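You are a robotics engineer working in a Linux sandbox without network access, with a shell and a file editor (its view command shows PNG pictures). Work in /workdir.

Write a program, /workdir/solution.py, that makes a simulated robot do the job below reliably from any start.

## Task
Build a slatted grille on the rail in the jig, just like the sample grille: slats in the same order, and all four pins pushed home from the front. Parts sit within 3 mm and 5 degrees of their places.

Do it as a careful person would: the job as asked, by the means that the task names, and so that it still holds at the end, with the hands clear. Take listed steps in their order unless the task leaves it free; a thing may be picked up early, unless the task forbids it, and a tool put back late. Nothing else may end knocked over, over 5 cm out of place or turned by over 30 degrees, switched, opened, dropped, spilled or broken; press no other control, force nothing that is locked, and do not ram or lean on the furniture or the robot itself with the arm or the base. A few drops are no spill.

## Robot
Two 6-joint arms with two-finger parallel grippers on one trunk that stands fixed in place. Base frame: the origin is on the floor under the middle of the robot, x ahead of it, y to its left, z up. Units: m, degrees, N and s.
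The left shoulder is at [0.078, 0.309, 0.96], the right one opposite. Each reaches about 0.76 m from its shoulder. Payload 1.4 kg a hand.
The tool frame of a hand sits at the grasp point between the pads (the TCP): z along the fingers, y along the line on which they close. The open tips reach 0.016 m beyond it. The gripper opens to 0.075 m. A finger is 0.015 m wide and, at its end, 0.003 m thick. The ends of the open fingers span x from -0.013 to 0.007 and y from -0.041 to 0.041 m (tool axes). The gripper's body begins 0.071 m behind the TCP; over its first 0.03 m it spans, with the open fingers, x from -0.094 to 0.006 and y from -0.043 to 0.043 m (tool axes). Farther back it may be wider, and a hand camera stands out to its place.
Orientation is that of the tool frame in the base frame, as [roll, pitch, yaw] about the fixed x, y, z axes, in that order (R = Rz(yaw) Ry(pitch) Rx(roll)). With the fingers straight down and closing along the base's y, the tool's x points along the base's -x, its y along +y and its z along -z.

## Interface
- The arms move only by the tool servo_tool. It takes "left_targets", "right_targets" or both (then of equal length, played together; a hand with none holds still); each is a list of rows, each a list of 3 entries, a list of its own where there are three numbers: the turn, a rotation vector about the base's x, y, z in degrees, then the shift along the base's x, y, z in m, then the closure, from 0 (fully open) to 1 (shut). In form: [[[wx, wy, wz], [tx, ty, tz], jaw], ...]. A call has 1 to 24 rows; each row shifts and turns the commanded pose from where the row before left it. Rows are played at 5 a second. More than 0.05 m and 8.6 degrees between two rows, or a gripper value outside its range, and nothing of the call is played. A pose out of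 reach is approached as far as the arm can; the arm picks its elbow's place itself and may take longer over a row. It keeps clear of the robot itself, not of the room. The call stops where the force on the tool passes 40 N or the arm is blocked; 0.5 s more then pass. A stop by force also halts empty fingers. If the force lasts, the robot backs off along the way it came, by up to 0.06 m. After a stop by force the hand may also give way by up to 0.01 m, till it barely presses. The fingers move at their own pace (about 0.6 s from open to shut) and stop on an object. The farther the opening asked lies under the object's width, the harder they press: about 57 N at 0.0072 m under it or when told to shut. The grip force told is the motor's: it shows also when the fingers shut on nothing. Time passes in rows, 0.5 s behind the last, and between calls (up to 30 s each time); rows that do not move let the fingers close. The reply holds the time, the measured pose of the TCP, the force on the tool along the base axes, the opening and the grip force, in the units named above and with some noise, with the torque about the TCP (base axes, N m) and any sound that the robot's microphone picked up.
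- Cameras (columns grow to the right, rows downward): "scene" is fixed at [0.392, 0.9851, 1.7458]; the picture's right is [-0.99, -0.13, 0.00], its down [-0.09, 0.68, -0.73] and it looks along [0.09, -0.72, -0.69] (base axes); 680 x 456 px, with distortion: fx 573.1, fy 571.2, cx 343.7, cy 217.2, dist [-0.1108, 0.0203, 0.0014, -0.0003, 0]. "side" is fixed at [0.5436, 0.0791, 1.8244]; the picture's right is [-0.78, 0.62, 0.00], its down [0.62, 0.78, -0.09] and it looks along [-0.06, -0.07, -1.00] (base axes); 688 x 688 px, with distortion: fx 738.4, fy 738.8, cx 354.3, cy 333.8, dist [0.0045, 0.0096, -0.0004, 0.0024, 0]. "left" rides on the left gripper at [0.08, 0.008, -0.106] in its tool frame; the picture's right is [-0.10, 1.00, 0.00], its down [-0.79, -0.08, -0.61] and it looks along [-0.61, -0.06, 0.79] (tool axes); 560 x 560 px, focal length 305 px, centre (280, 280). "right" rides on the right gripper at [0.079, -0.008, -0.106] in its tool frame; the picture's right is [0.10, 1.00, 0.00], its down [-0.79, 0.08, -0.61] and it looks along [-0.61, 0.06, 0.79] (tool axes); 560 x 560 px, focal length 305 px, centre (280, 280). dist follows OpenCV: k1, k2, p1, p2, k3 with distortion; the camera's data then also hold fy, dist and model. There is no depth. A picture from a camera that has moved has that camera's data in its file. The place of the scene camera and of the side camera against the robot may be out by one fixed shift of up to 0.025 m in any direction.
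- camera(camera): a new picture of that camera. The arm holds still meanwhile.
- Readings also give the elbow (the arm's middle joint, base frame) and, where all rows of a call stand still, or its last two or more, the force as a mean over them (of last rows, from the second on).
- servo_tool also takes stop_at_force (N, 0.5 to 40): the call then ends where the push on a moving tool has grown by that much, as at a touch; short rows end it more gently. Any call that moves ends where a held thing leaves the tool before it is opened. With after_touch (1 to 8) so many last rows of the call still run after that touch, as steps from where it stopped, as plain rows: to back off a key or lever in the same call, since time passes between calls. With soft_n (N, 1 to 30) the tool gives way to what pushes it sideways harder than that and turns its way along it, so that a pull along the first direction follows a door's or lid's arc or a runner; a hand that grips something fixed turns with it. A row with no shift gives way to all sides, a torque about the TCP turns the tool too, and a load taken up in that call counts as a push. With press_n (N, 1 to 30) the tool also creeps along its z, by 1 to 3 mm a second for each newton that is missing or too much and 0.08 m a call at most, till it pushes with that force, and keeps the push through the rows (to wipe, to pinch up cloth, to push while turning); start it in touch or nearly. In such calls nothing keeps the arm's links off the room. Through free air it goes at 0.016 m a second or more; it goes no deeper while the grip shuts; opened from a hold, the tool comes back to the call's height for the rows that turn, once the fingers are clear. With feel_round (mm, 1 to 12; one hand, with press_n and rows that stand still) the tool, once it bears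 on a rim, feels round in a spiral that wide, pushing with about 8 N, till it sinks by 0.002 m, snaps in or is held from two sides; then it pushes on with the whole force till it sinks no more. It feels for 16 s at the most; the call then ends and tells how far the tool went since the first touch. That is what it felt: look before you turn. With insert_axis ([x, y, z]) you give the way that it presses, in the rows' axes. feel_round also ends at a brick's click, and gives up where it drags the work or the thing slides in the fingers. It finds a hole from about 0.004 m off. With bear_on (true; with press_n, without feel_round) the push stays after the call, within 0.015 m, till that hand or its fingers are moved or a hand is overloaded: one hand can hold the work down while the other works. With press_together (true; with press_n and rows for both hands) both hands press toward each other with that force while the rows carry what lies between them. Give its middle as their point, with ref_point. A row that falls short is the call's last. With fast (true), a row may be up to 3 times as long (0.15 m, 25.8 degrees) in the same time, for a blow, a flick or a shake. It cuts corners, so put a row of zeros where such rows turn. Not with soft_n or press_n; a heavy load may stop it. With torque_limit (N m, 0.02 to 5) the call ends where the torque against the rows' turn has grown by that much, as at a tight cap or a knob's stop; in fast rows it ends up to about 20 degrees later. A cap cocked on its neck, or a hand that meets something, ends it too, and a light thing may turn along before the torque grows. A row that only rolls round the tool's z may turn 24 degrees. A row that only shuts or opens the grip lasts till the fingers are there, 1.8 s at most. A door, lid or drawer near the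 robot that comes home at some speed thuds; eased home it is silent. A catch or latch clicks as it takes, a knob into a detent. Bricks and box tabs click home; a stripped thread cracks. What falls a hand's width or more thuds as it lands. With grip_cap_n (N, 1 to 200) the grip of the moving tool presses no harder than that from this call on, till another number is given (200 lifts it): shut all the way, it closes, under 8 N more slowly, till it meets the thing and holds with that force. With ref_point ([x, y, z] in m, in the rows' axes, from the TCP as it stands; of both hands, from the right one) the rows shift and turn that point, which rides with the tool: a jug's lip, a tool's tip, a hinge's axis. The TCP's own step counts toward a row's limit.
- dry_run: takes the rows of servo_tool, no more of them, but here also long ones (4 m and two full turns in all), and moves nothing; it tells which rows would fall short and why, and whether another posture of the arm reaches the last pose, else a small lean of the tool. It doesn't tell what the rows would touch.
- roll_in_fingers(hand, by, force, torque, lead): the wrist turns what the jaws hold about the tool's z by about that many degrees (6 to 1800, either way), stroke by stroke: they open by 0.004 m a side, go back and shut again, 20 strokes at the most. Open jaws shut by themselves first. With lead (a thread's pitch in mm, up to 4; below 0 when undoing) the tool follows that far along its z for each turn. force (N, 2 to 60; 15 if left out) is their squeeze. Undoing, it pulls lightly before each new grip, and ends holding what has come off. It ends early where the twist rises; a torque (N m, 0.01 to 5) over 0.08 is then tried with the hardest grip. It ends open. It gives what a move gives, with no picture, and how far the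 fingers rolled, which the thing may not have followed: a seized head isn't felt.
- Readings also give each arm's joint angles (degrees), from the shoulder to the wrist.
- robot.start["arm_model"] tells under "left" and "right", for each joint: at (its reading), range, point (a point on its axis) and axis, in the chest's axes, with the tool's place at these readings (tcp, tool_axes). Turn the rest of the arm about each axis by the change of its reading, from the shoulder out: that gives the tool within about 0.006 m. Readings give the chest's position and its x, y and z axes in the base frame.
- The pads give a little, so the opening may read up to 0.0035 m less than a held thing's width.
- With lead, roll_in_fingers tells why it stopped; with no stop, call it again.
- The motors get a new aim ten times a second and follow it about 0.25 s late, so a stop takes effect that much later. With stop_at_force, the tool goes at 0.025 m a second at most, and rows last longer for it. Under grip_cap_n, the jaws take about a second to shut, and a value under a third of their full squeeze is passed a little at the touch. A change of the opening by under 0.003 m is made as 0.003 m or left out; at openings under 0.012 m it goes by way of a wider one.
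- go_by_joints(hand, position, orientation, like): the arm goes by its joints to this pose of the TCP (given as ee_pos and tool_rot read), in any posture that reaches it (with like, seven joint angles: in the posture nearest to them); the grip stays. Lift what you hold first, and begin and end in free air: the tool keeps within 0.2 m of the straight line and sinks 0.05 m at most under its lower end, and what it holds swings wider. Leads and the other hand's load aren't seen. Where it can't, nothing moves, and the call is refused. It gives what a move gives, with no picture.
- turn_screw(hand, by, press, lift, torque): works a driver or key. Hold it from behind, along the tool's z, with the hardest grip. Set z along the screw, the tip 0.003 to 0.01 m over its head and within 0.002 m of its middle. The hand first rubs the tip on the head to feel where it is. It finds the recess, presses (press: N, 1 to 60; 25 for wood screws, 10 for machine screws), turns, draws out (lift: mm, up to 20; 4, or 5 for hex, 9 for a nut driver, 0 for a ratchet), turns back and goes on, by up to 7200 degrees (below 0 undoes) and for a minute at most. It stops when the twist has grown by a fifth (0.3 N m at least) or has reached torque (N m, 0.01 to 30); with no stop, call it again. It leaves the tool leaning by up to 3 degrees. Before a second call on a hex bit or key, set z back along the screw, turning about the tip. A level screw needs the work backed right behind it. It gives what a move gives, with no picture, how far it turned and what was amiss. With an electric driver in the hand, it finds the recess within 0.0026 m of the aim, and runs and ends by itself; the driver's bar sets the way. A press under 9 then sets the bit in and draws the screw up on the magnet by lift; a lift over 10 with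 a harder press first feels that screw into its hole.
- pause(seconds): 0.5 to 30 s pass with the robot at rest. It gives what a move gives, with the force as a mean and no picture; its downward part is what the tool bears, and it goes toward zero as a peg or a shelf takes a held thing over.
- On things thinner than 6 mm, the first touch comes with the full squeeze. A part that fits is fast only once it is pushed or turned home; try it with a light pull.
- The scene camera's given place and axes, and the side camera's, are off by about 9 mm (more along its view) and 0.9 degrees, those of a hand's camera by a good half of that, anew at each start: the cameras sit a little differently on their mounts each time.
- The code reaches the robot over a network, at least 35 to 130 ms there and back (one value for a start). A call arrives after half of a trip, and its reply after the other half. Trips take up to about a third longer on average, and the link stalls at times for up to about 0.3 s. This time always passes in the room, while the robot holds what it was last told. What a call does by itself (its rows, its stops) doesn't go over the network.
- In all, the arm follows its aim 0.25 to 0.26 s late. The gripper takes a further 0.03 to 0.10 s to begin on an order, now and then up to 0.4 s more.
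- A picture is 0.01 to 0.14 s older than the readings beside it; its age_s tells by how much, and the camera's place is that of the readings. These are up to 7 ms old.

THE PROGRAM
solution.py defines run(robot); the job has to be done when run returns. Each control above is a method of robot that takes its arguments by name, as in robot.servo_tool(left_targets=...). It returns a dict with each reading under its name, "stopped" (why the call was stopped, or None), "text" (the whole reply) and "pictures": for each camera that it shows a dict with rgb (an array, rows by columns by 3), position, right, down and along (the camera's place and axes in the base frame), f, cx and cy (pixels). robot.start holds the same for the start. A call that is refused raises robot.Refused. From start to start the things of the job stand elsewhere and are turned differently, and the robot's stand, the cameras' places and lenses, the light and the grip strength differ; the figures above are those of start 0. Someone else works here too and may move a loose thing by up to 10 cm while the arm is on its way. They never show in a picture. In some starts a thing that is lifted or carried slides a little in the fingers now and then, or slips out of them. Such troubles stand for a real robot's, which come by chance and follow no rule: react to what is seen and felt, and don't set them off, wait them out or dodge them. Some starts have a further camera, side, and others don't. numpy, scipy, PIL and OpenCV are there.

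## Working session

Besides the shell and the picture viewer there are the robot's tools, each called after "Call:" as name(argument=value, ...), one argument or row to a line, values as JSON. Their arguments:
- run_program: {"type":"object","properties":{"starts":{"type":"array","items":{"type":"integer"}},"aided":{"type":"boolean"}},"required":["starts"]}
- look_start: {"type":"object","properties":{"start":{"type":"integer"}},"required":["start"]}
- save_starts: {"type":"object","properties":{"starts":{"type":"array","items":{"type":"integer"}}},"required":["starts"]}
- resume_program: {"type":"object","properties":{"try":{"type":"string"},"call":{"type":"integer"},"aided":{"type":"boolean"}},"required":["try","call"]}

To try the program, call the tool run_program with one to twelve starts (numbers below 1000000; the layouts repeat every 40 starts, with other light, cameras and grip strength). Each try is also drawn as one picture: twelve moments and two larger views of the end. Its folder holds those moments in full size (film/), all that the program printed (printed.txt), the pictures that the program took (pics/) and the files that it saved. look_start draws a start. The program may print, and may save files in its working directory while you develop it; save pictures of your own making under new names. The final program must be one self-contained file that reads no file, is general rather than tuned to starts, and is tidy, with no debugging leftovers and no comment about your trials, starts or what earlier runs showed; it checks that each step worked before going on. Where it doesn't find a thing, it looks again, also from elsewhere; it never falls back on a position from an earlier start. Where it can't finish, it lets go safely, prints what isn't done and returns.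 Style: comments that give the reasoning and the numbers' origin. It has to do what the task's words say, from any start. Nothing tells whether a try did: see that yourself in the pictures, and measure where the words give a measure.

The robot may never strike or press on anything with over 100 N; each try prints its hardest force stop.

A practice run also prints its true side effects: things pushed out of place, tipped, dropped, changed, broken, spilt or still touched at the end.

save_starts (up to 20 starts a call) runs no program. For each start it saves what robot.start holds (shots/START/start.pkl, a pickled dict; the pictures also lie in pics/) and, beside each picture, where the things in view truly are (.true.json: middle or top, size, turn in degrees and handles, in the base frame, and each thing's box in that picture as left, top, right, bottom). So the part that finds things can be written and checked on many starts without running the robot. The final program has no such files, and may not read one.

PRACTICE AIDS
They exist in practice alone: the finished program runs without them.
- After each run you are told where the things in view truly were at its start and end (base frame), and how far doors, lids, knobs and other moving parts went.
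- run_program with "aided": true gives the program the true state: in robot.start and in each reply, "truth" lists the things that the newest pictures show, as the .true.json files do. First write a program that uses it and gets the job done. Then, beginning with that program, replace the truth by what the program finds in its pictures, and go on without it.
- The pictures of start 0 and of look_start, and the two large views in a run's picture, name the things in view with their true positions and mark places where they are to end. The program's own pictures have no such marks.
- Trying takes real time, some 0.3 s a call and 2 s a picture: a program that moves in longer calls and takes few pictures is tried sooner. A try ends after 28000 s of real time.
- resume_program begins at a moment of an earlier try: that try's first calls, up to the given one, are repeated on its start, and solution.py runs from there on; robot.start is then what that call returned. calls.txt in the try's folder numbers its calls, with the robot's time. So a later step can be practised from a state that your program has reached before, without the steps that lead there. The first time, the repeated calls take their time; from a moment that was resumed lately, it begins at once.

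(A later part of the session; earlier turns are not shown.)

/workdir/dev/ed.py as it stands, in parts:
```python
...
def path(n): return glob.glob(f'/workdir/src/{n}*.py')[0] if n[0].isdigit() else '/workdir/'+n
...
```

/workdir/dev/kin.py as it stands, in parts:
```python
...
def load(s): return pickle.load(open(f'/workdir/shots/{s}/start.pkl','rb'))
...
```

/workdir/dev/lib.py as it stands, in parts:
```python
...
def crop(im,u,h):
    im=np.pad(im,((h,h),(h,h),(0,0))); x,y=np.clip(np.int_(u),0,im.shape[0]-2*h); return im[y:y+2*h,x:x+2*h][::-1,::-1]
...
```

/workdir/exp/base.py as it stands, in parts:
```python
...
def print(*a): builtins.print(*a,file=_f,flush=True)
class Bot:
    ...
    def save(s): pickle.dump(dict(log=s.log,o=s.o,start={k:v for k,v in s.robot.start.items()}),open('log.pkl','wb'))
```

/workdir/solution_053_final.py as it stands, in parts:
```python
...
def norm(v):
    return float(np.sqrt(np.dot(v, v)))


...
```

View /workdir/dev/a.png

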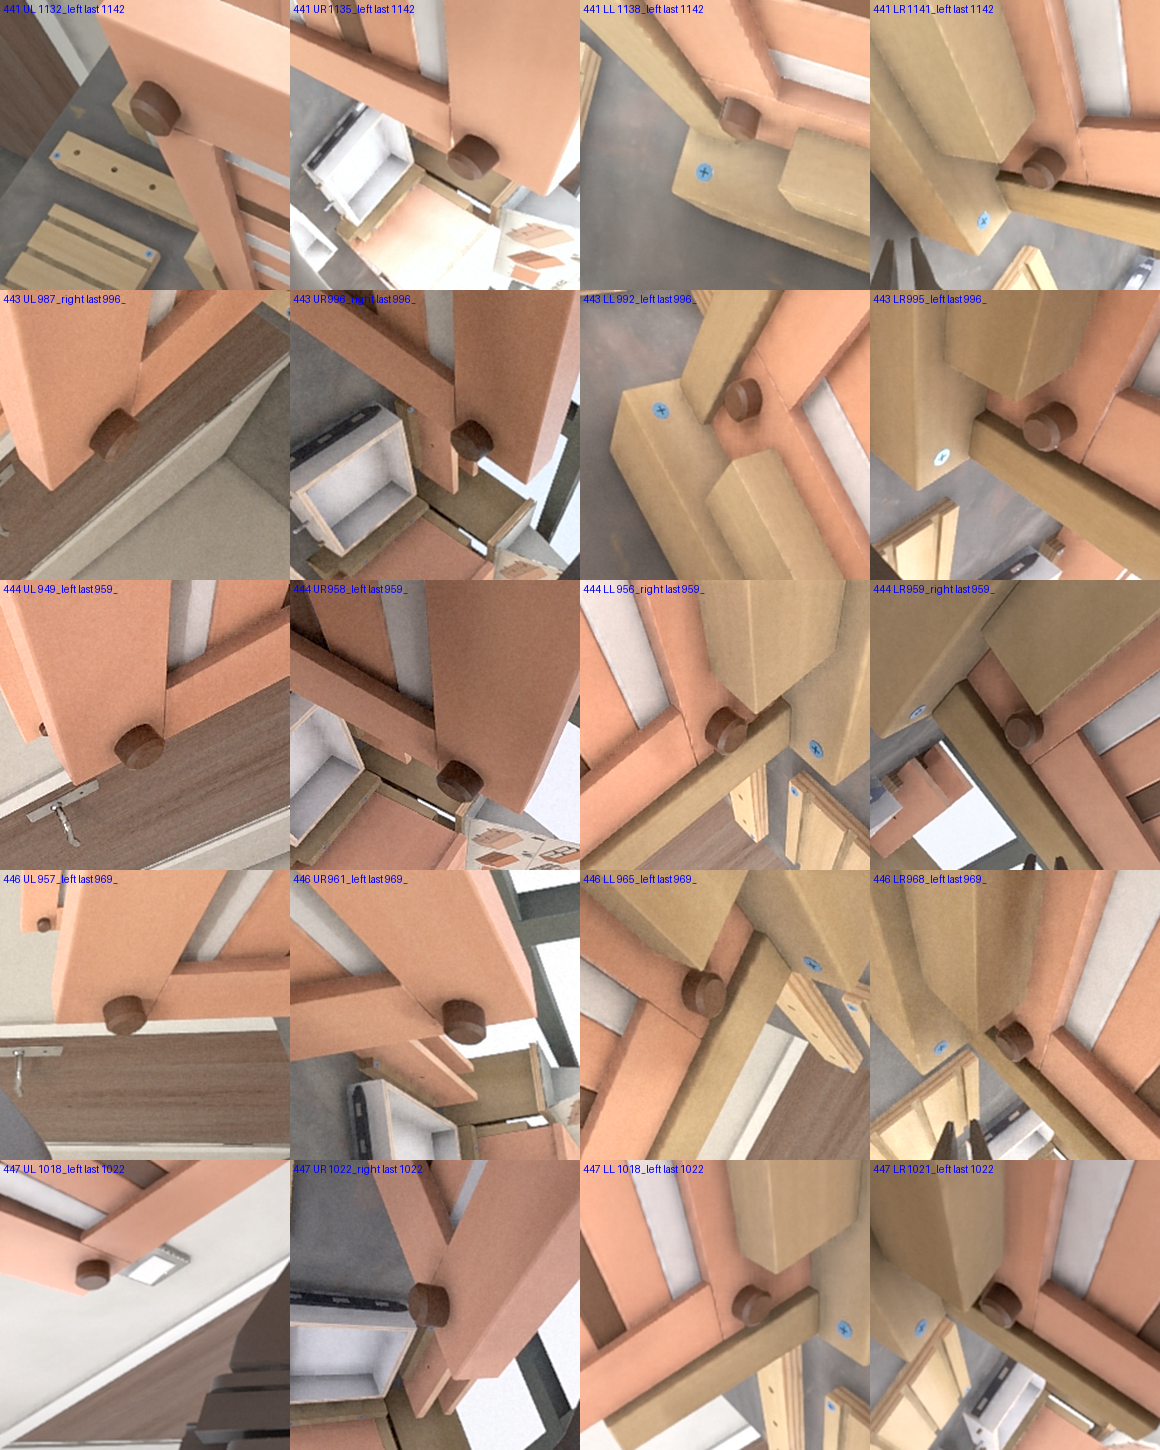

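View /workdir/dev/b.png

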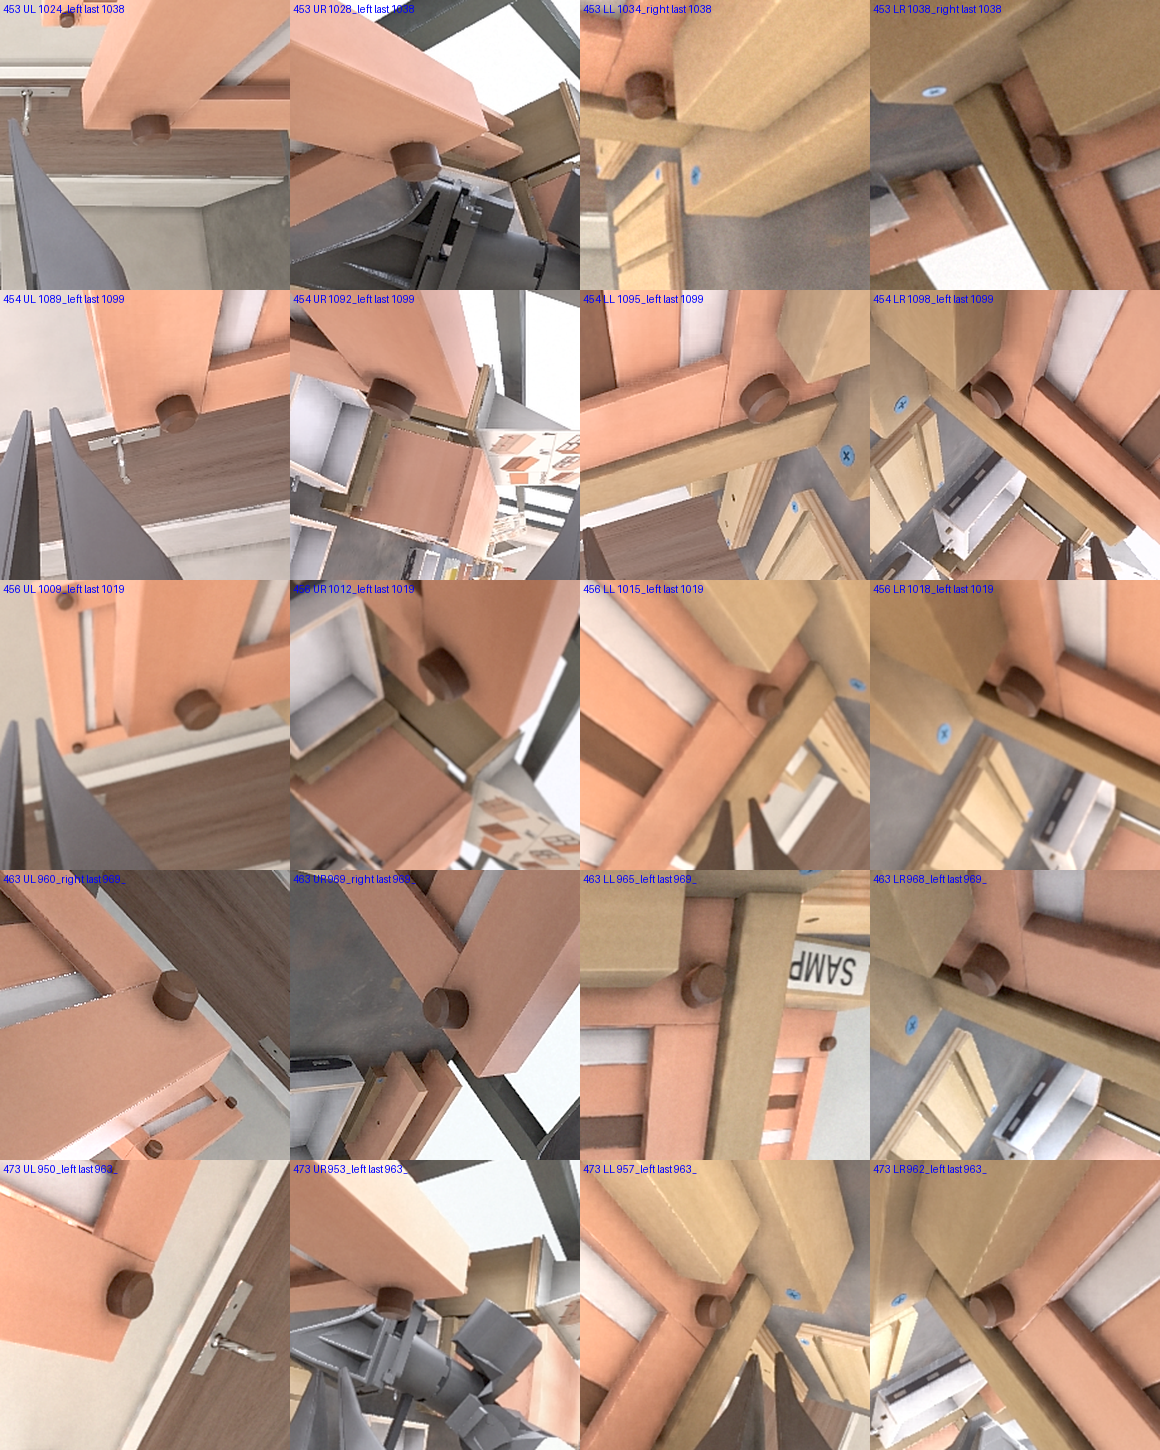

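```bash
cd /workdir && for d in runs/053_start* runs/054_start*; do echo -n "$d: "; ls $d/pics | grep -E "scene|side" | grep png | sort -n | tr '\n' ' '; echo -n " | "; awk '{print $4}' $d/calls.txt | sort | uniq -c | tr -s ' \n' ' '; echo; done; grep -n "def search" -A48 solution.py | head -90; grep -n "def find_again" -A28 solution.py
```

```text
runs/053_start400: 000_scene.png 000_side.png  |  318 camera 666 servo_tool 
runs/053_start402: 000_scene.png 000_side.png  |  310 camera 608 servo_tool 
runs/053_start405: 000_scene.png 000_side.png  |  378 camera 748 servo_tool 
runs/053_start409: 000_scene.png 000_side.png  |  311 camera 608 servo_tool 
runs/053_start411: 000_scene.png 000_side.png  |  383 camera 710 servo_tool 
runs/053_start418: 000_scene.png 000_side.png  |  310 camera 629 servo_tool 
runs/053_start421: 000_scene.png 000_side.png  |  351 camera 665 servo_tool 
runs/053_start427: 000_scene.png 000_side.png  |  294 camera 597 servo_tool 
runs/053_start428: 000_scene.png 000_side.png  |  347 camera 686 servo_tool 
runs/053_start439: 000_scene.png 000_side.png  |  313 camera 626 servo_tool 
runs/054_start441: 000_scene.png 000_side.png  |  366 camera 711 servo_tool 
runs/054_start443: 000_scene.png 000_side.png  |  319 camera 616 servo_tool 
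runs/054_start444: 000_scene.png 000_side.png  |  305 camera 594 servo_tool 
runs/054_start446: 000_scene.png 000_side.png  |  307 camera 603 servo_tool 
runs/054_start447: 000_scene.png 000_side.png  |  324 camera 636 servo_tool 
runs/054_start453: 000_scene.png 000_side.png  |  321 camera 656 servo_tool 
runs/054_start454: 000_scene.png 000_side.png  |  330 camera 706 servo_tool 
runs/054_start456: 000_scene.png 000_side.png  |  319 camera 637 servo_tool 
runs/054_start463: 000_scene.png 000_side.png  |  303 camera 607 servo_tool 
runs/054_start473: 000_scene.png 000_side.png  |  306 camera 596 servo_tool 
755:    def search(self, reach):
756-        """Finds the colour steps within reach (px) across each sample. Sets their distances
757-        from the sample and how much each looks like the edge that is looked for (0 to 1)."""
758-        picture = self.picture
759-        reach = np.broadcast_to(reach, len(self.pixel))
760-        half = int(np.ceil(reach.max(initial=1))) + 3
761-        steps = np.arange(-half, half + 0.1, 0.5)
762-        spots = self.pixel[:, None] + steps[:, None] * self.across[:, None]
763-        if not len(spots):
764-            self.found = self.merit = np.zeros((0, self.PEAKS))
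765-            return self
766-        along = (self.across[:, ::-1] * (1, -1))[:, None]
767-        strip = np.mean([cv2.remap(picture.rgb, (spots + k * along).astype(np.float32), None,
768-                                   cv2.INTER_LINEAR, borderMode=cv2.BORDER_REPLICATE)
769-                         for k in (-1.2, 0, 1.2)], 0)
770-        change = np.linalg.norm(np.roll(strip, -2, 1) - np.roll(strip, 2, 1), axis=2)
771-        before, after = np.roll(change, 1, 1), np.roll(change, -1, 1)
772-        contrast = change / (np.linalg.norm(strip, axis=2) + 40)
773-        suit = (0.2 + 0.8 * picture.suit(self.sides[:, :1], np.roll(spots, 4, 1))) \
774-            * (0.2 + 0.8 * picture.suit(self.sides[:, 1:], np.roll(spots, -4, 1)))
775-        peak = (change > before) & (change >= after) & (np.abs(steps) <= reach[:, None])
776-        merit = peak * picture.holds(spots, 2) * suit * np.sqrt(ramp(contrast, 0.035, 0.3))
777-        best = np.argsort(-merit, 1)[:, :self.PEAKS]
778-        middle = steps + 0.25 * (after - before) / np.maximum(2 * change - before - after, 1e-6)
779-        self.found, self.merit = (np.take_along_axis(a, best, 1) for a in (middle, merit))
780-        return self
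781-
782-    def moved(self, scene):
783-        """How far each sample has moved across its edge with the scene's present poses (px),
784-        and the derivative of that by a twist of the camera."""
785-        place = np.empty_like(self.local)
786-        for number in np.unique(self.owner):
787-            mine = self.owner == number
788-            place[mine] = at(scene[number][1], self.local[mine])
789-        offset = np.sum((self.picture.project(place) - self.pixel) * self.across, 1)
790-        depth = np.maximum(place[:, 2:], 0.01)
791-        pull = np.c_[self.across, -np.sum(self.across * place[:, :2] / depth, 1)] * self.picture.f / depth
792-        return offset, -np.c_[pull, np.cross(place, pull)]
793-
794-    def match(self, offset, spread):
795-        """Each sample's distance to its likeliest colour step, and the trust in that pairing."""
796-        gap = self.found - offset[:, None]
797-        odds = self.merit * np.exp(-0.5 * (gap / np.reshape(spread, (-1, 1))) ** 2)
798-        best = odds.argmax(1)[:, None]
799-        gap, top = (np.take_along_axis(a, best, 1)[:, 0] for a in (gap, odds))
800-        return gap, top / (odds.sum(1) + 0.15)
801-
802-
803-# ----------------------------------------------------------------------------
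--
1762:    def search(self, kinds, near, distance=0.3):
1763-        """Goes over the bench square by square, from near a point outward, till no part of these
1764-        kinds is missing. Two views of a square tell a thing's height, and so a slat from a stile.
1765-        Two more also show what leans on something."""
1766-        low, high = self.patch
1767-        middles = [low + (high - low) * (x, y) for x in (0.25, 0.72) for y in (0.2, 0.5, 0.8)]
1768-        others = [(middle, []) for middle in sorted(middles, key=lambda middle: norm(middle - near))]
1769-        ways = (-0.6, 0.4, 1), (-0.3, -0.4, 1), (0.1, 0.2, 1), (-0.9, -0.1, 1)
1770-        for middle, shots in [(near, [])] * 2 + others * 2:
1771-            if any(map(self.missing, kinds)):
1772-                corners = square(middle, min(0.12, 0.4 * distance))
1773-                shots += [self.look(self.view(corners, distance, way, 18, of=self.bodies()))
1774-                          for way in ways[len(shots):][:2]]
1775-                self.spot_seated(shots, kinds, self.fixtures)
1776-                self.spot_loose(shots, kinds, np.clip([middle - 0.25, middle + 0.25], low - 0.05, high + 0.05))
1777-                if len(shots) == len(ways):
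1778-                    shots.clear()  # each takes 18 MB
1779-
1780-    def seats(self, kind):
1781-        """Where a fixture holds this kind of part: the fixture, the pose and its play."""
1782-        if kind is PIN:
1783-            return [(self.block, pose(np.array([0, y, 21]) * MM), doubt((0.5, 0.5, 1), (2, 2, 0))) for y in SOCKETS]
1784-        if kind in SLATS.values():
1785-            height = kind.rests[1][2, 3] + 8 * MM
1786-            return [(rack, pose((x * MM, 0, height)), doubt((0.7, 8, 0.3), (0.2, 4, 0.4)))
1787-                    for rack in self.racks for x in SLOTS]
1788-        return []
1789-
1790-    def spot_seated(self, shots, kinds, fixtures):
1791-        scan = Scan([self.freeze(shot) for shot in shots])
1792-        options = []
1793-        for kind in filter(self.missing, kinds):
1794-            for fixture, seat, play in self.seats(kind):
1795-                slides = np.outer(np.linspace(-3, 3, 17) * np.sqrt(play[1, 1]), Y)
1796-                T = fixture.place() @ seat @ poses(slides, np.zeros(3))
1797-                rough = scan.outlined(kind.shape, T, 3 * MM) - np.abs(slides[:, 1])
1798-                if fixture in fixtures and rough.max() > 0.2 and self.vacant(kind, T[8], fixture):
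1799-                    options += [(kind, T[i], play, fixture) for i in {8, rough.argmax()}]
1800-        self.accept(scan, options, 0.5)
1801-
1755:    def find_again(self, part):
1756-        """Looks for a part from where it was last. If that fails, it may have been taken for another."""
1757-        near = np.clip(part.place()[:2, 3], self.patch[0] + 0.1, self.patch[1] - 0.1)
1758-        self.search([part.kind], near, {STILE: 0.4, PIN: 0.2}.get(part.kind, 0.3))  # a stile may still stand up
1759-        if self.missing(part.kind):
1760-            self.find_parts()
1761-
1762-    def search(self, kinds, near, distance=0.3):
1763-        """Goes over the bench square by square, from near a point outward, till no part of these
1764-        kinds is missing. Two views of a square tell a thing's height, and so a slat from a stile.
1765-        Two more also show what leans on something."""
1766-        low, high = self.patch
1767-        middles = [low + (high - low) * (x, y) for x in (0.25, 0.72) for y in (0.2, 0.5, 0.8)]
1768-        others = [(middle, []) for middle in sorted(middles, key=lambda middle: norm(middle - near))]
1769-        ways = (-0.6, 0.4, 1), (-0.3, -0.4, 1), (0.1, 0.2, 1), (-0.9, -0.1, 1)
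1770-        for middle, shots in [(near, [])] * 2 + others * 2:
1771-            if any(map(self.missing, kinds)):
1772-                corners = square(middle, min(0.12, 0.4 * distance))
1773-                shots += [self.look(self.view(corners, distance, way, 18, of=self.bodies()))
1774-                          for way in ways[len(shots):][:2]]
1775-                self.spot_seated(shots, kinds, self.fixtures)
1776-                self.spot_loose(shots, kinds, np.clip([middle - 0.25, middle + 0.25], low - 0.05, high + 0.05))
1777-                if len(shots) == len(ways):
1778-                    shots.clear()  # each takes 18 MB
1779-
1780-    def seats(self, kind):
1781-        """Where a fixture holds this kind of part: the fixture, the pose and its play."""
1782-        if kind is PIN:
1783-            return [(self.block, pose(np.array([0, y, 21]) * MM), doubt((0.5, 0.5, 1), (2, 2, 0))) for y in SOCKETS]
```

```bash
cd /workdir && cat > dev/visits.py <<'EOF'
# where on the bench the hand cameras looked, in order: W/B = slat racks, P = pin block, s = in front of the jig, ? = elsewhere
import sys, json, glob, os, numpy as np, itertools
J={400:(.595,.02),402:(.445,-.03),405:(.595,.02),409:(.545,.02),411:(.495,-.08),418:(.595,.07),421:(.445,-.03),427:(.495,.07),428:(.595,.07),439:(.545,.12),
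441:(.545,-.03),443:(.545,.07),444:(.445,.02),446:(.545,.07),447:(.445,-.03),453:(.595,.07),454:(.595,-.03),456:(.595,-.03),463:(.445,.02),473:(.495,.07)}
for d in sorted(glob.glob('runs/05[34]_start*')):
    s=int(d.split('start')[1]); jx,jy=J[s]
    js=sorted(glob.glob(d+'/pics/*.json'),key=lambda f:int(os.path.basename(f).split('_')[0]))
    ev=[]; last={}
    for f in js:
        n,cam=os.path.basename(f)[:-5].split('_')[:2]
        if cam not in('left','right') or int(n)==0: continue
        c=json.load(open(f)); p=np.array(c['position']); a=np.array(c['along'])
        if cam in last and np.linalg.norm(p-last[cam])<0.004: continue
        last[cam]=p
        if a[2]>-0.55: continue
        t=(0.755-p[2])/a[2]; q=p+t*a-(jx,jy,0)
        if t>0.22:
            if np.hypot(p[0]-jx,p[1]-jy)<0.25 and t>0.22 and abs(q[1])<0.2 and q[0]>-0.06: continue
            ev.append((int(n),'^')); continue
        k='P' if q[1]>0.15 and q[0]>0.02 else 'B' if q[1]>0.17 else 'R' if q[1]<-0.1 and q[0]>0.04 else 'W' if q[1]<-0.17 else 's' if q[0]<-0.05 else 'j'
        ev.append((int(n),k))
    out=[]
    for k,g in itertools.groupby(ev,key=lambda e:e[1]):
        g=list(g); out.append(f"{k}{len(g) if len(g)>1 else ''}"+(f"@{g[0][0]}" if k in '^s' and g[0][0]>150 and len(g)>1 else ''))
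    print(s,' '.join(out))
EOF
python3 dev/visits.py
```

```text
400 ^14 s2 ^ s2 ^ W2 B2 W2 B2 W B2 s ^ W2 ^2@484 B2 s ^2@547 W s ^ B2 s ^ s W s ^4@709
402 ^13 s2 ^ s2 ^ W2 ^ B2 ^2@190 W2 ^2@244 B ^2@295 W ^2@346 B ^2@399 s ^3@449 B ^2@503 W2 ^2@554 B2 W ^2@655 R2 ^2@712 P6
405 ^22 B ^11 s4 W B2 W2 B2 W B2 ^2@457 W2 ^2@511 B2 s ^ W2 s ^ B2 s ^ s W s ^7@763
409 ^15 s4 W ^2 B j2 B2 W B2 s B2 W2 ^2@563 B2 s3@614 W ^4@665 P2
411 ^16 s4 W B ^2@196 B2 ^2@312 W2 ^2@458 B2 ^2@512 W2 ^2@619 B2 ^2@720 B2 ^2@769 W2 R ^5@863 R2 ^2@894 P5 ^
418 ^17 s4 W2 B2 W2 B2 s2@312 W B2 s ^ s W B2 s ^ W2 ^2@571 B2 s ^ s W ^4@679
421 ^9 W ^14 s2 ^ s2 W2 ^2@158 B2 ^2@215 W2 ^2@270 B ^3@321 W2 ^2@429 s B ^2@484 W2 B W2 B2 W2 ^2@742 R2 ^2@793 P8 ^
427 ^12 s4 ^ W ^2 B2 ^ W2 B W ^2@350 B2 ^2@404 W2 ^2@455 B2 ^2@507 W2 B2 ^2@610 W R2 ^2@713 P2 ^ P4
428 ^14 s4 W s ^ W2 ^2@266 B2 s ^ W B2 s ^ W2 B2 s ^ W2 B2 s ^ W2 ^2@802 R2 s2@823 ^ P2 ^2@1023
439 ^13 s4 B2 s ^ W2 B s ^ W s ^ B2 s2@430 W2 s ^ B2 s2@537 W2 B2 s2@642 W2 R2 P4 ^2@990 s
441 ^22 s2 ^ W B2 W2 B2 W2 B2 W2 B2 ^ W2 s ^ B2 ^2@654 W2 s W s ^5@760 s2@1138
443 ^20 s4 W ^2@153 B2 W2 B W B s ^ s W B2 s ^ W2 ^2@582 B2 s ^ s W ^2@684 P2 j s
444 ^11 s4 W ^2 B2 W2 ^2@258 B W ^2@364 B2 W ^2@461 B W2 ^2@568 B2 W2 R ^2@713 R2 ^ P8
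446 ^13 s3 W ^2@158 B2 W2 B2 s2@328 W2 ^2@381 B2 s ^ W2 B2 s ^ W2 B2 s ^ W2 P4
447 ^14 s4 ^2 s2 W ^2@195 B ^2@250 W ^2@301 B2 ^2@354 W ^2@406 B ^2@456 s ^2@512 B2 ^2@576 W2 ^ B2 W ^3@730 R2 ^2@780 P8 W
453 ^13 s4 ^ W B2 W2 B2 s ^ W B2 ^2@411 s2@453 B2 s ^ W2 ^2@570 B2 s ^ s3@663 ^3@684
454 ^14 s2 ^ s2 W B2 W2 ^2@245 B2 W2 s W B2 ^2@409 W2 s ^ B2 ^2@516 s ^ B2 ^2@618 W2 s ^10@681 B ^2@1022 s2@1042
456 ^10 W ^7 s2 ^ s2 W B2 W2 B2 W2 s W B2 s W s ^ B2 ^2@529 W2 s ^ B2 ^2@636 W2 s ^5@695
463 ^13 s4 W ^2 B W2 ^2@246 B ^ W ^2@355 B ^2@408 s ^2@459 B2 W2 B2 ^2@614 W2 ^2@665 R2 P8
473 ^21 s3 W s ^ B2 W2 B2 W s ^ B ^ s2@454 ^2@464 B2 j W B ^2@620 s2@664 ^3@676 R ^2@733 P8 ^
```

```bash
cd /workdir && cat > dev/strip.py <<'EOF'
import sys, glob, os, json, numpy as np
from PIL import Image, ImageDraw
out,d,a,b,n=sys.argv[1],sys.argv[2],*map(int,sys.argv[3:6])
fs=[f for f in sorted(glob.glob(f'runs/{d}/pics/*.png'),key=lambda f:int(os.path.basename(f).split('_')[0])) if a<=int(os.path.basename(f).split('_')[0])<=b]
if len(sys.argv)>6: fs=[f for f in fs if sys.argv[6] in f]
fs=[fs[i] for i in sorted(set(np.linspace(0,len(fs)-1,min(n,len(fs))).round().astype(int)))]
C=6; W,H=240,180
sheet=Image.new('RGB',(C*W,-(-len(fs)//C)*H))
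for i,f in enumerate(fs):
    im=Image.open(f).convert('RGB').crop((0,0,560,420)).resize((W,H),Image.LANCZOS); ImageDraw.Draw(im).text((2,2),os.path.basename(f)[:-4],fill='cyan'); sheet.paste(im,(i%C*W,i//C*H))
sheet.save(out)
EOF
python3 dev/strip.py dev/a.png 053_start411 190 462 42; python3 dev/strip.py dev/b.png 054_start454 975 1075 36; python3 dev/strip.py dev/c.png 053_start421 318 432 30
```

```text
(no output)
```

View /workdir/dev/a.png

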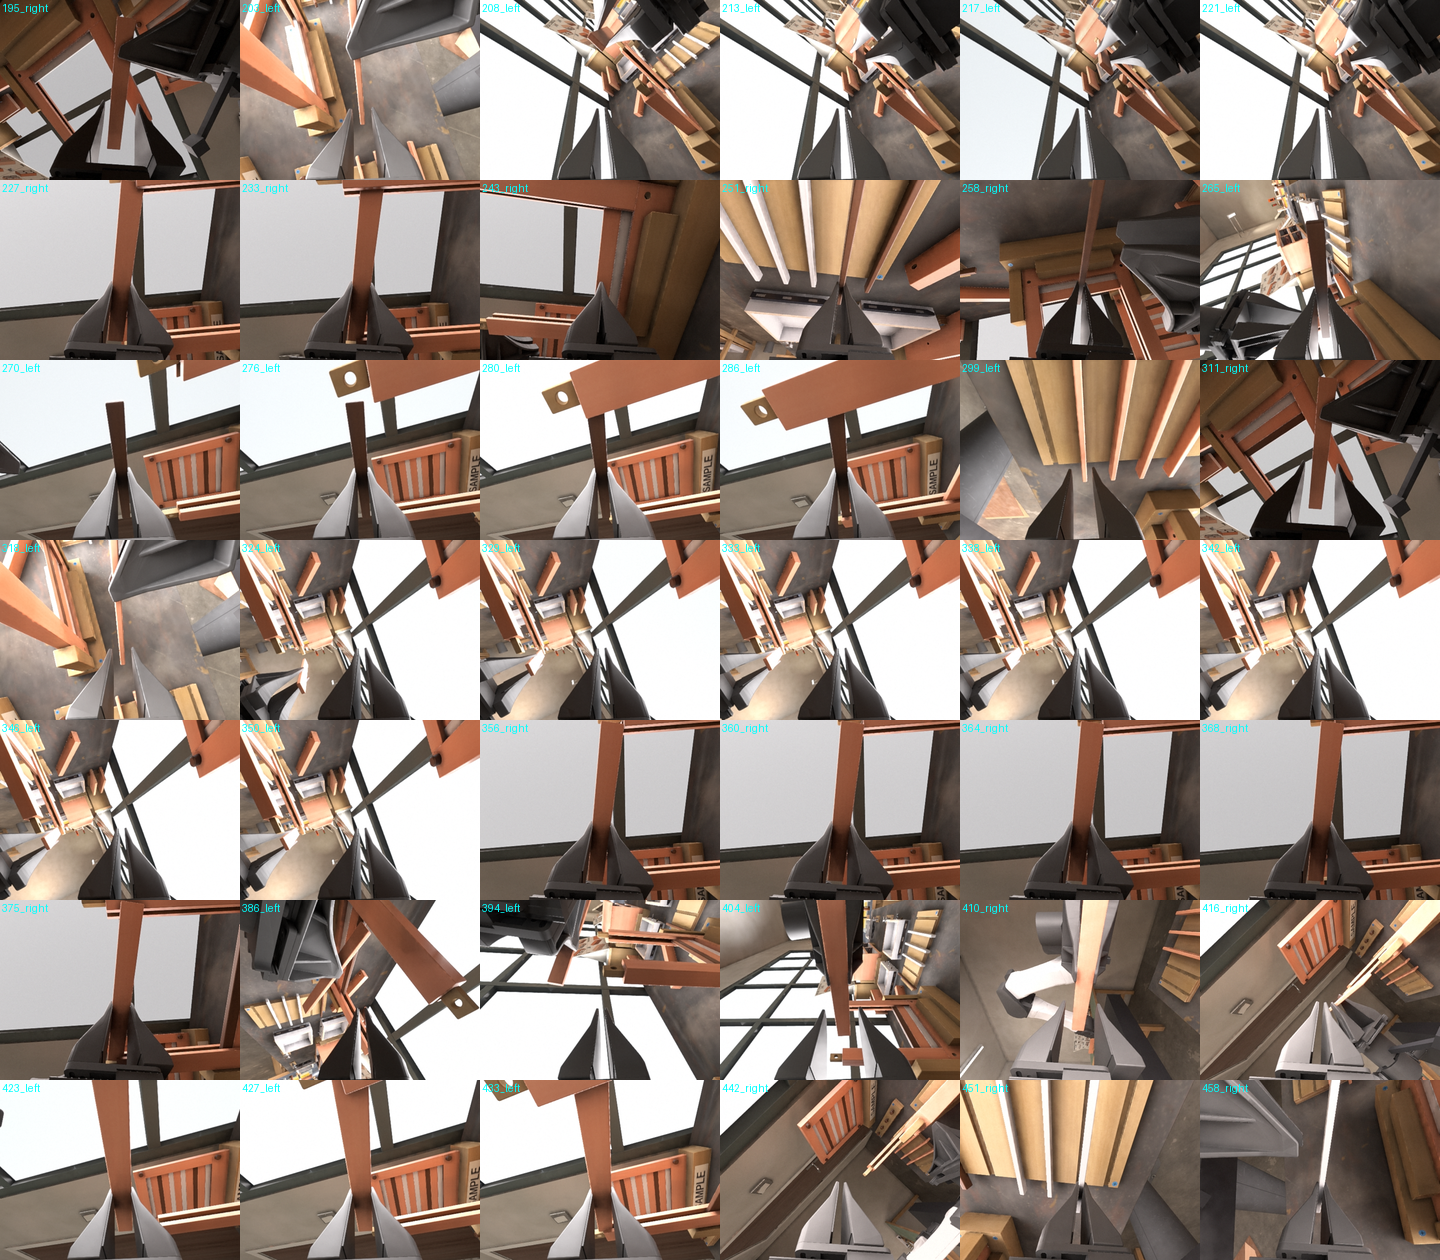

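View /workdir/dev/b.png

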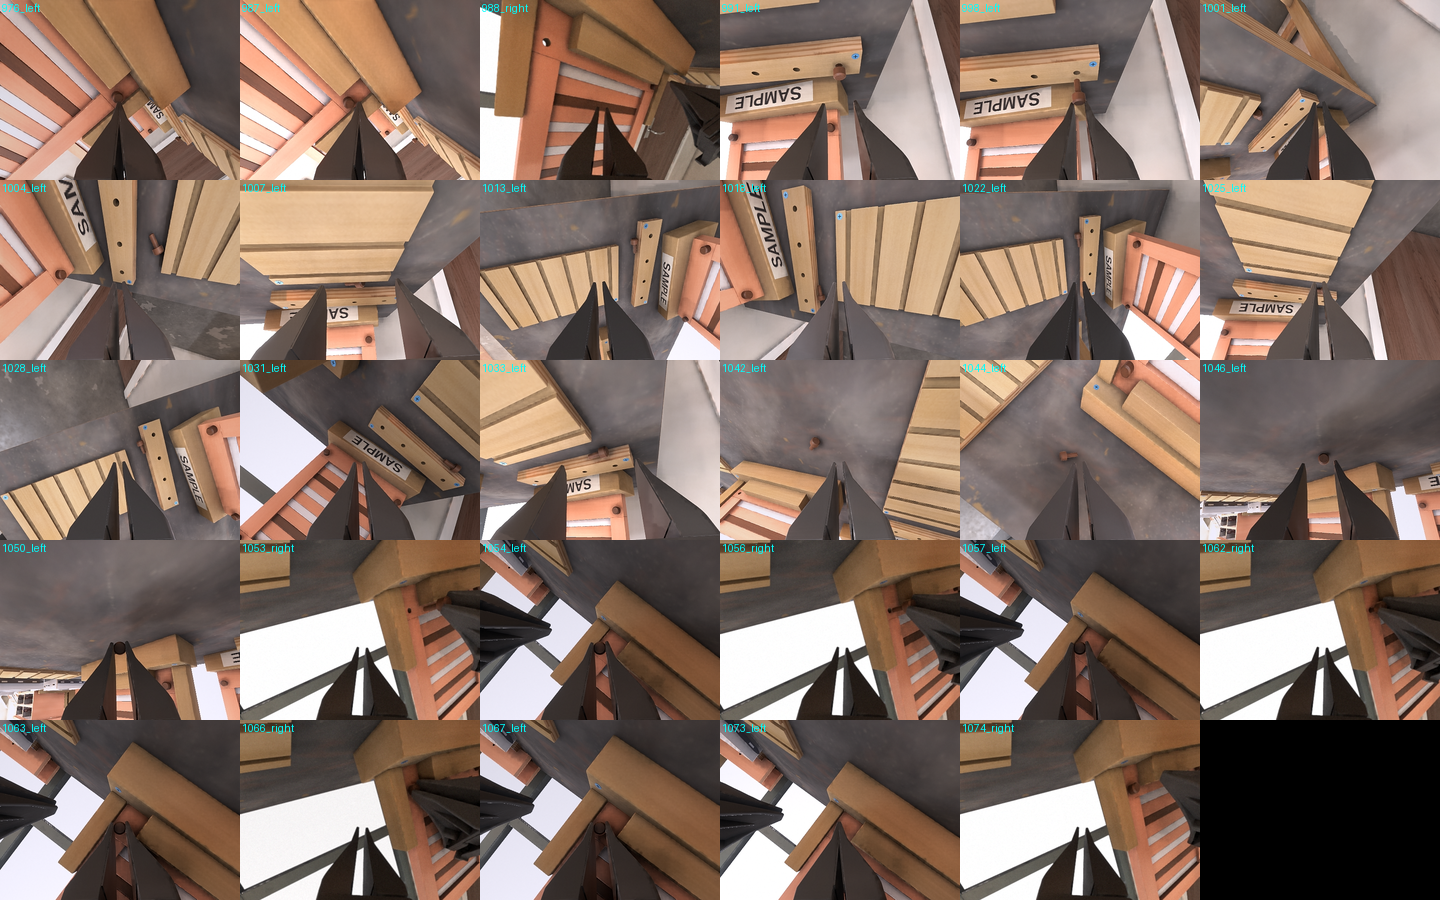

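View /workdir/dev/c.png

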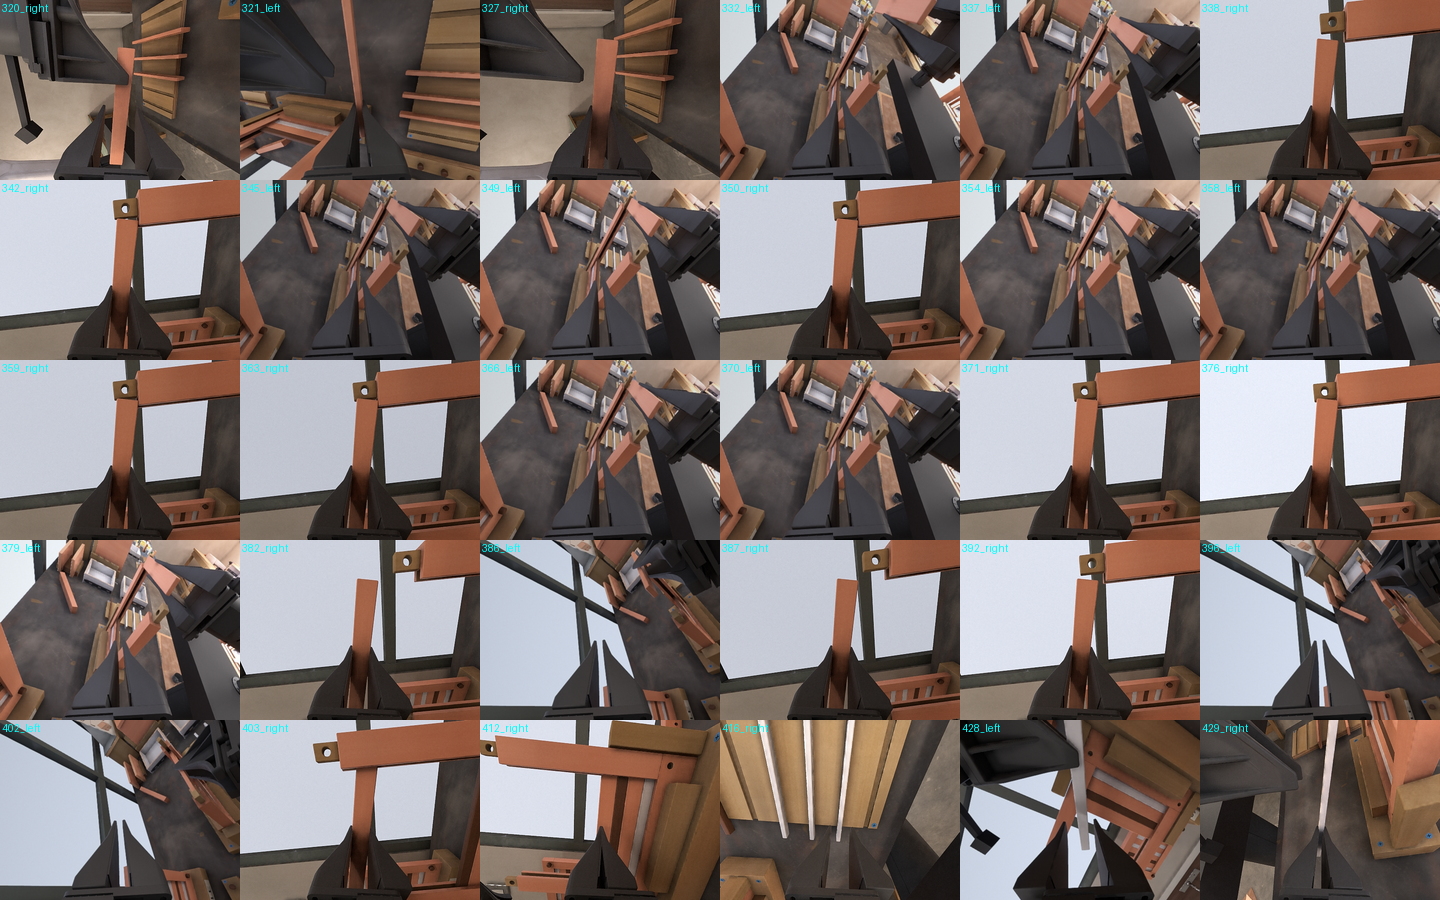

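```bash
cd /workdir && python3 dev/strip.py dev/a.png 053_start428 985 1050 18; python3 dev/strip.py dev/b.png 054_start447 35 175 30; python3 - <<'EOF'
from PIL import Image
a,b=Image.open('dev/a.png'),Image.open('dev/b.png')
s=Image.new('RGB',(a.width,a.height+b.height+10)); s.paste(a,(0,0)); s.paste(b,(0,a.height+10)); s.save('dev/c.png')
EOF
md5sum solution.py solution_053_final.py; cmp solution.py runs/054_start473/solution.py && echo same
```

```text
96a07478afe96164a5f455fecf5c7ca6  solution.py
96a07478afe96164a5f455fecf5c7ca6  solution_053_final.py
same
```

View /workdir/dev/c.png

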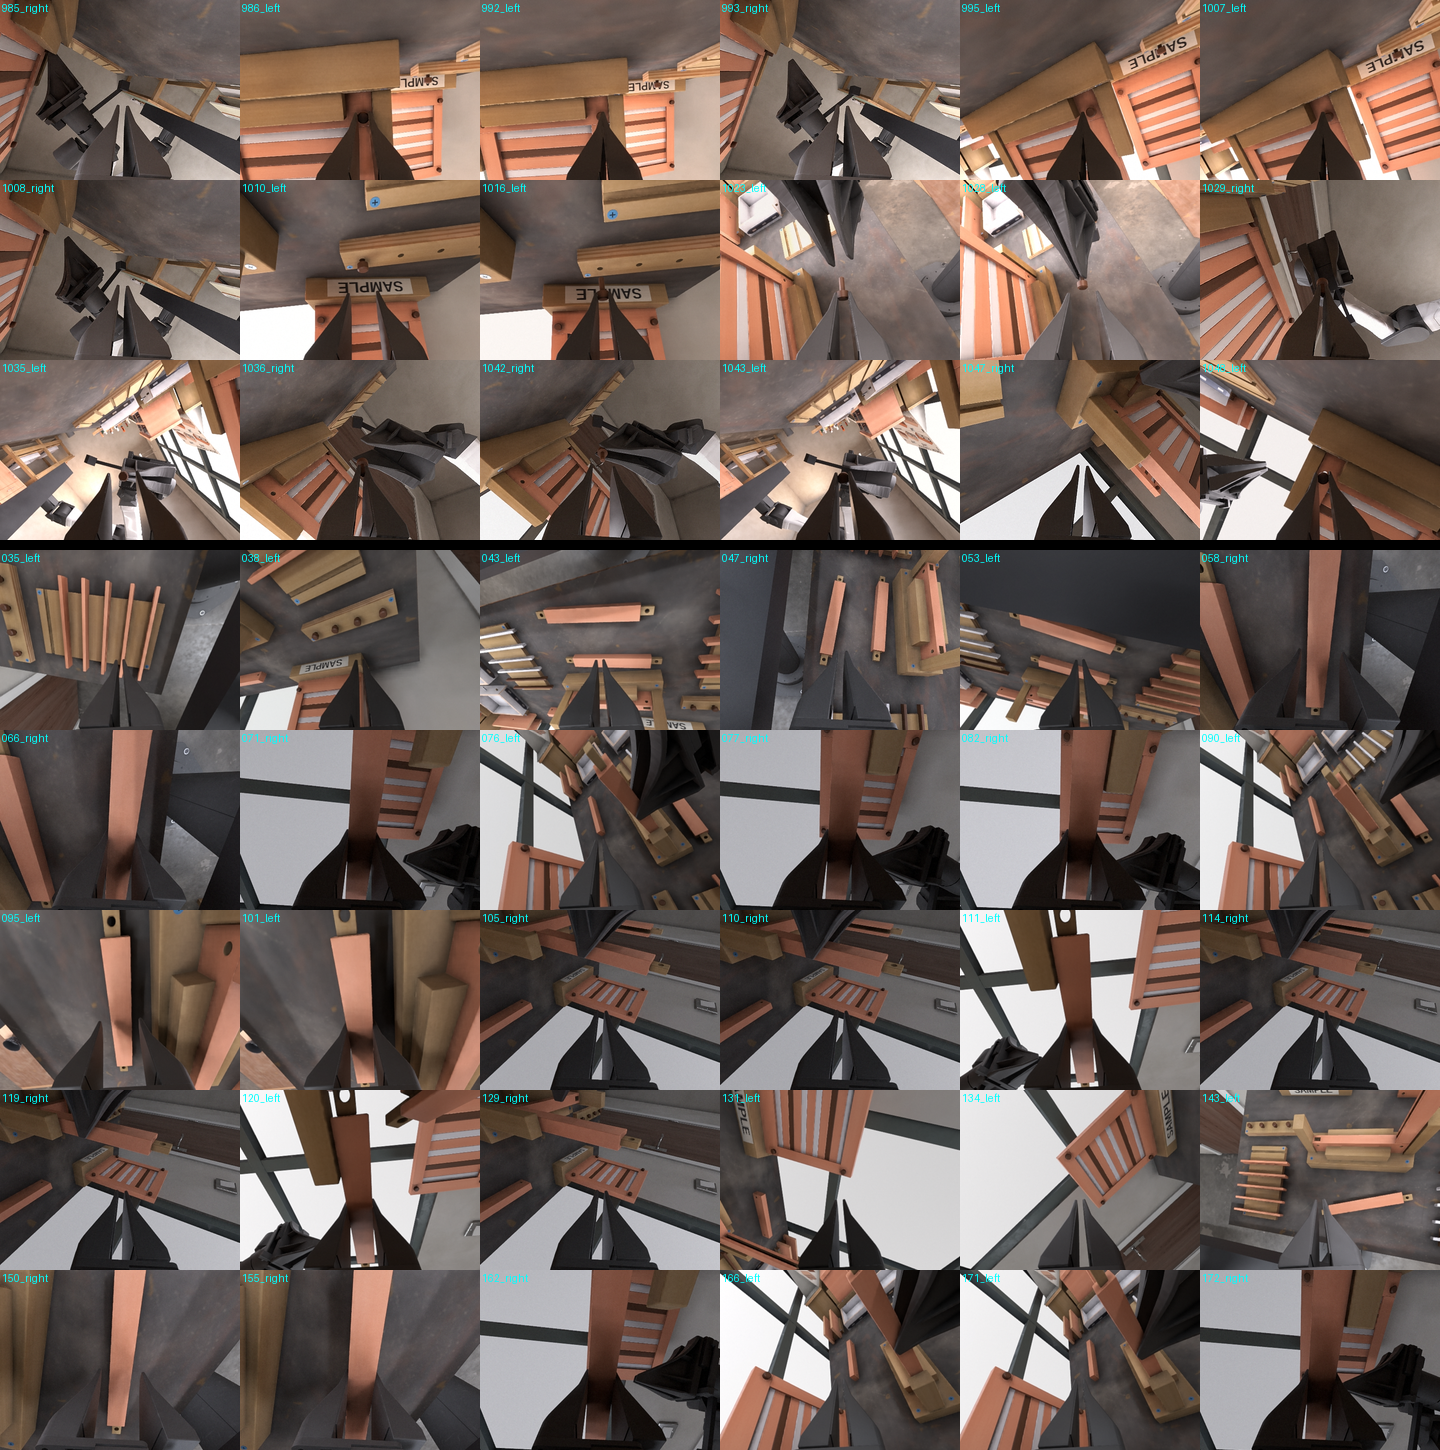

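```bash
cd /workdir && ls runs/054_start447/pics | grep png | sort -n | awk -F_ '$1>=82 && $1<=150' | tr '\n' ' '; python3 - <<'EOF'
from PIL import Image, ImageDraw
import glob, os
fs=[f for f in sorted(glob.glob('runs/054_start447/pics/*.png'),key=lambda f:int(os.path.basename(f).split('_')[0])) if 86<=int(os.path.basename(f).split('_')[0])<=146]
keep=[f for f in fs if int(os.path.basename(f).split('_')[0]) in (90,91,95,105,106,120,128,129,131,134,137,140,143,146)][:12]
W,H=360,270
s=Image.new('RGB',(4*W,3*H))
for i,f in enumerate(keep):
    im=Image.open(f).convert('RGB').crop((0,0,560,420)).resize((W,H),Image.LANCZOS); ImageDraw.Draw(im).text((2,2),os.path.basename(f),fill='cyan'); s.paste(im,(i%4*W,i//4*H))
s.save('dev/a.png')
EOF
```

```text
082_right.png 090_left.png 091_right.png 095_left.png 101_left.png 105_right.png 106_left.png 110_right.png 111_left.png 114_right.png 115_left.png 119_right.png 120_left.png 128_left.png 129_right.png 131_left.png 134_left.png 139_left.png 143_left.png 150_right.png 
```

View /workdir/dev/a.png

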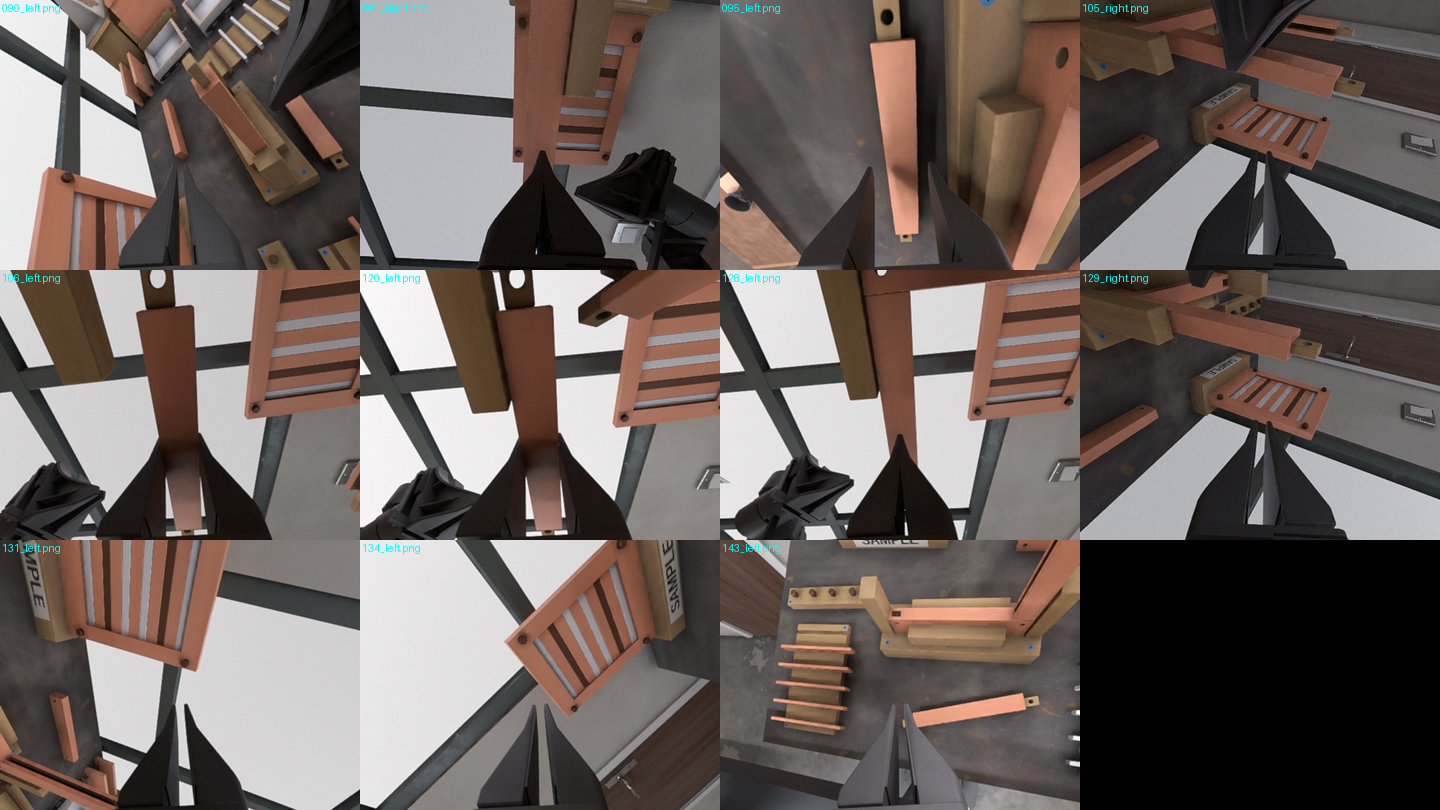

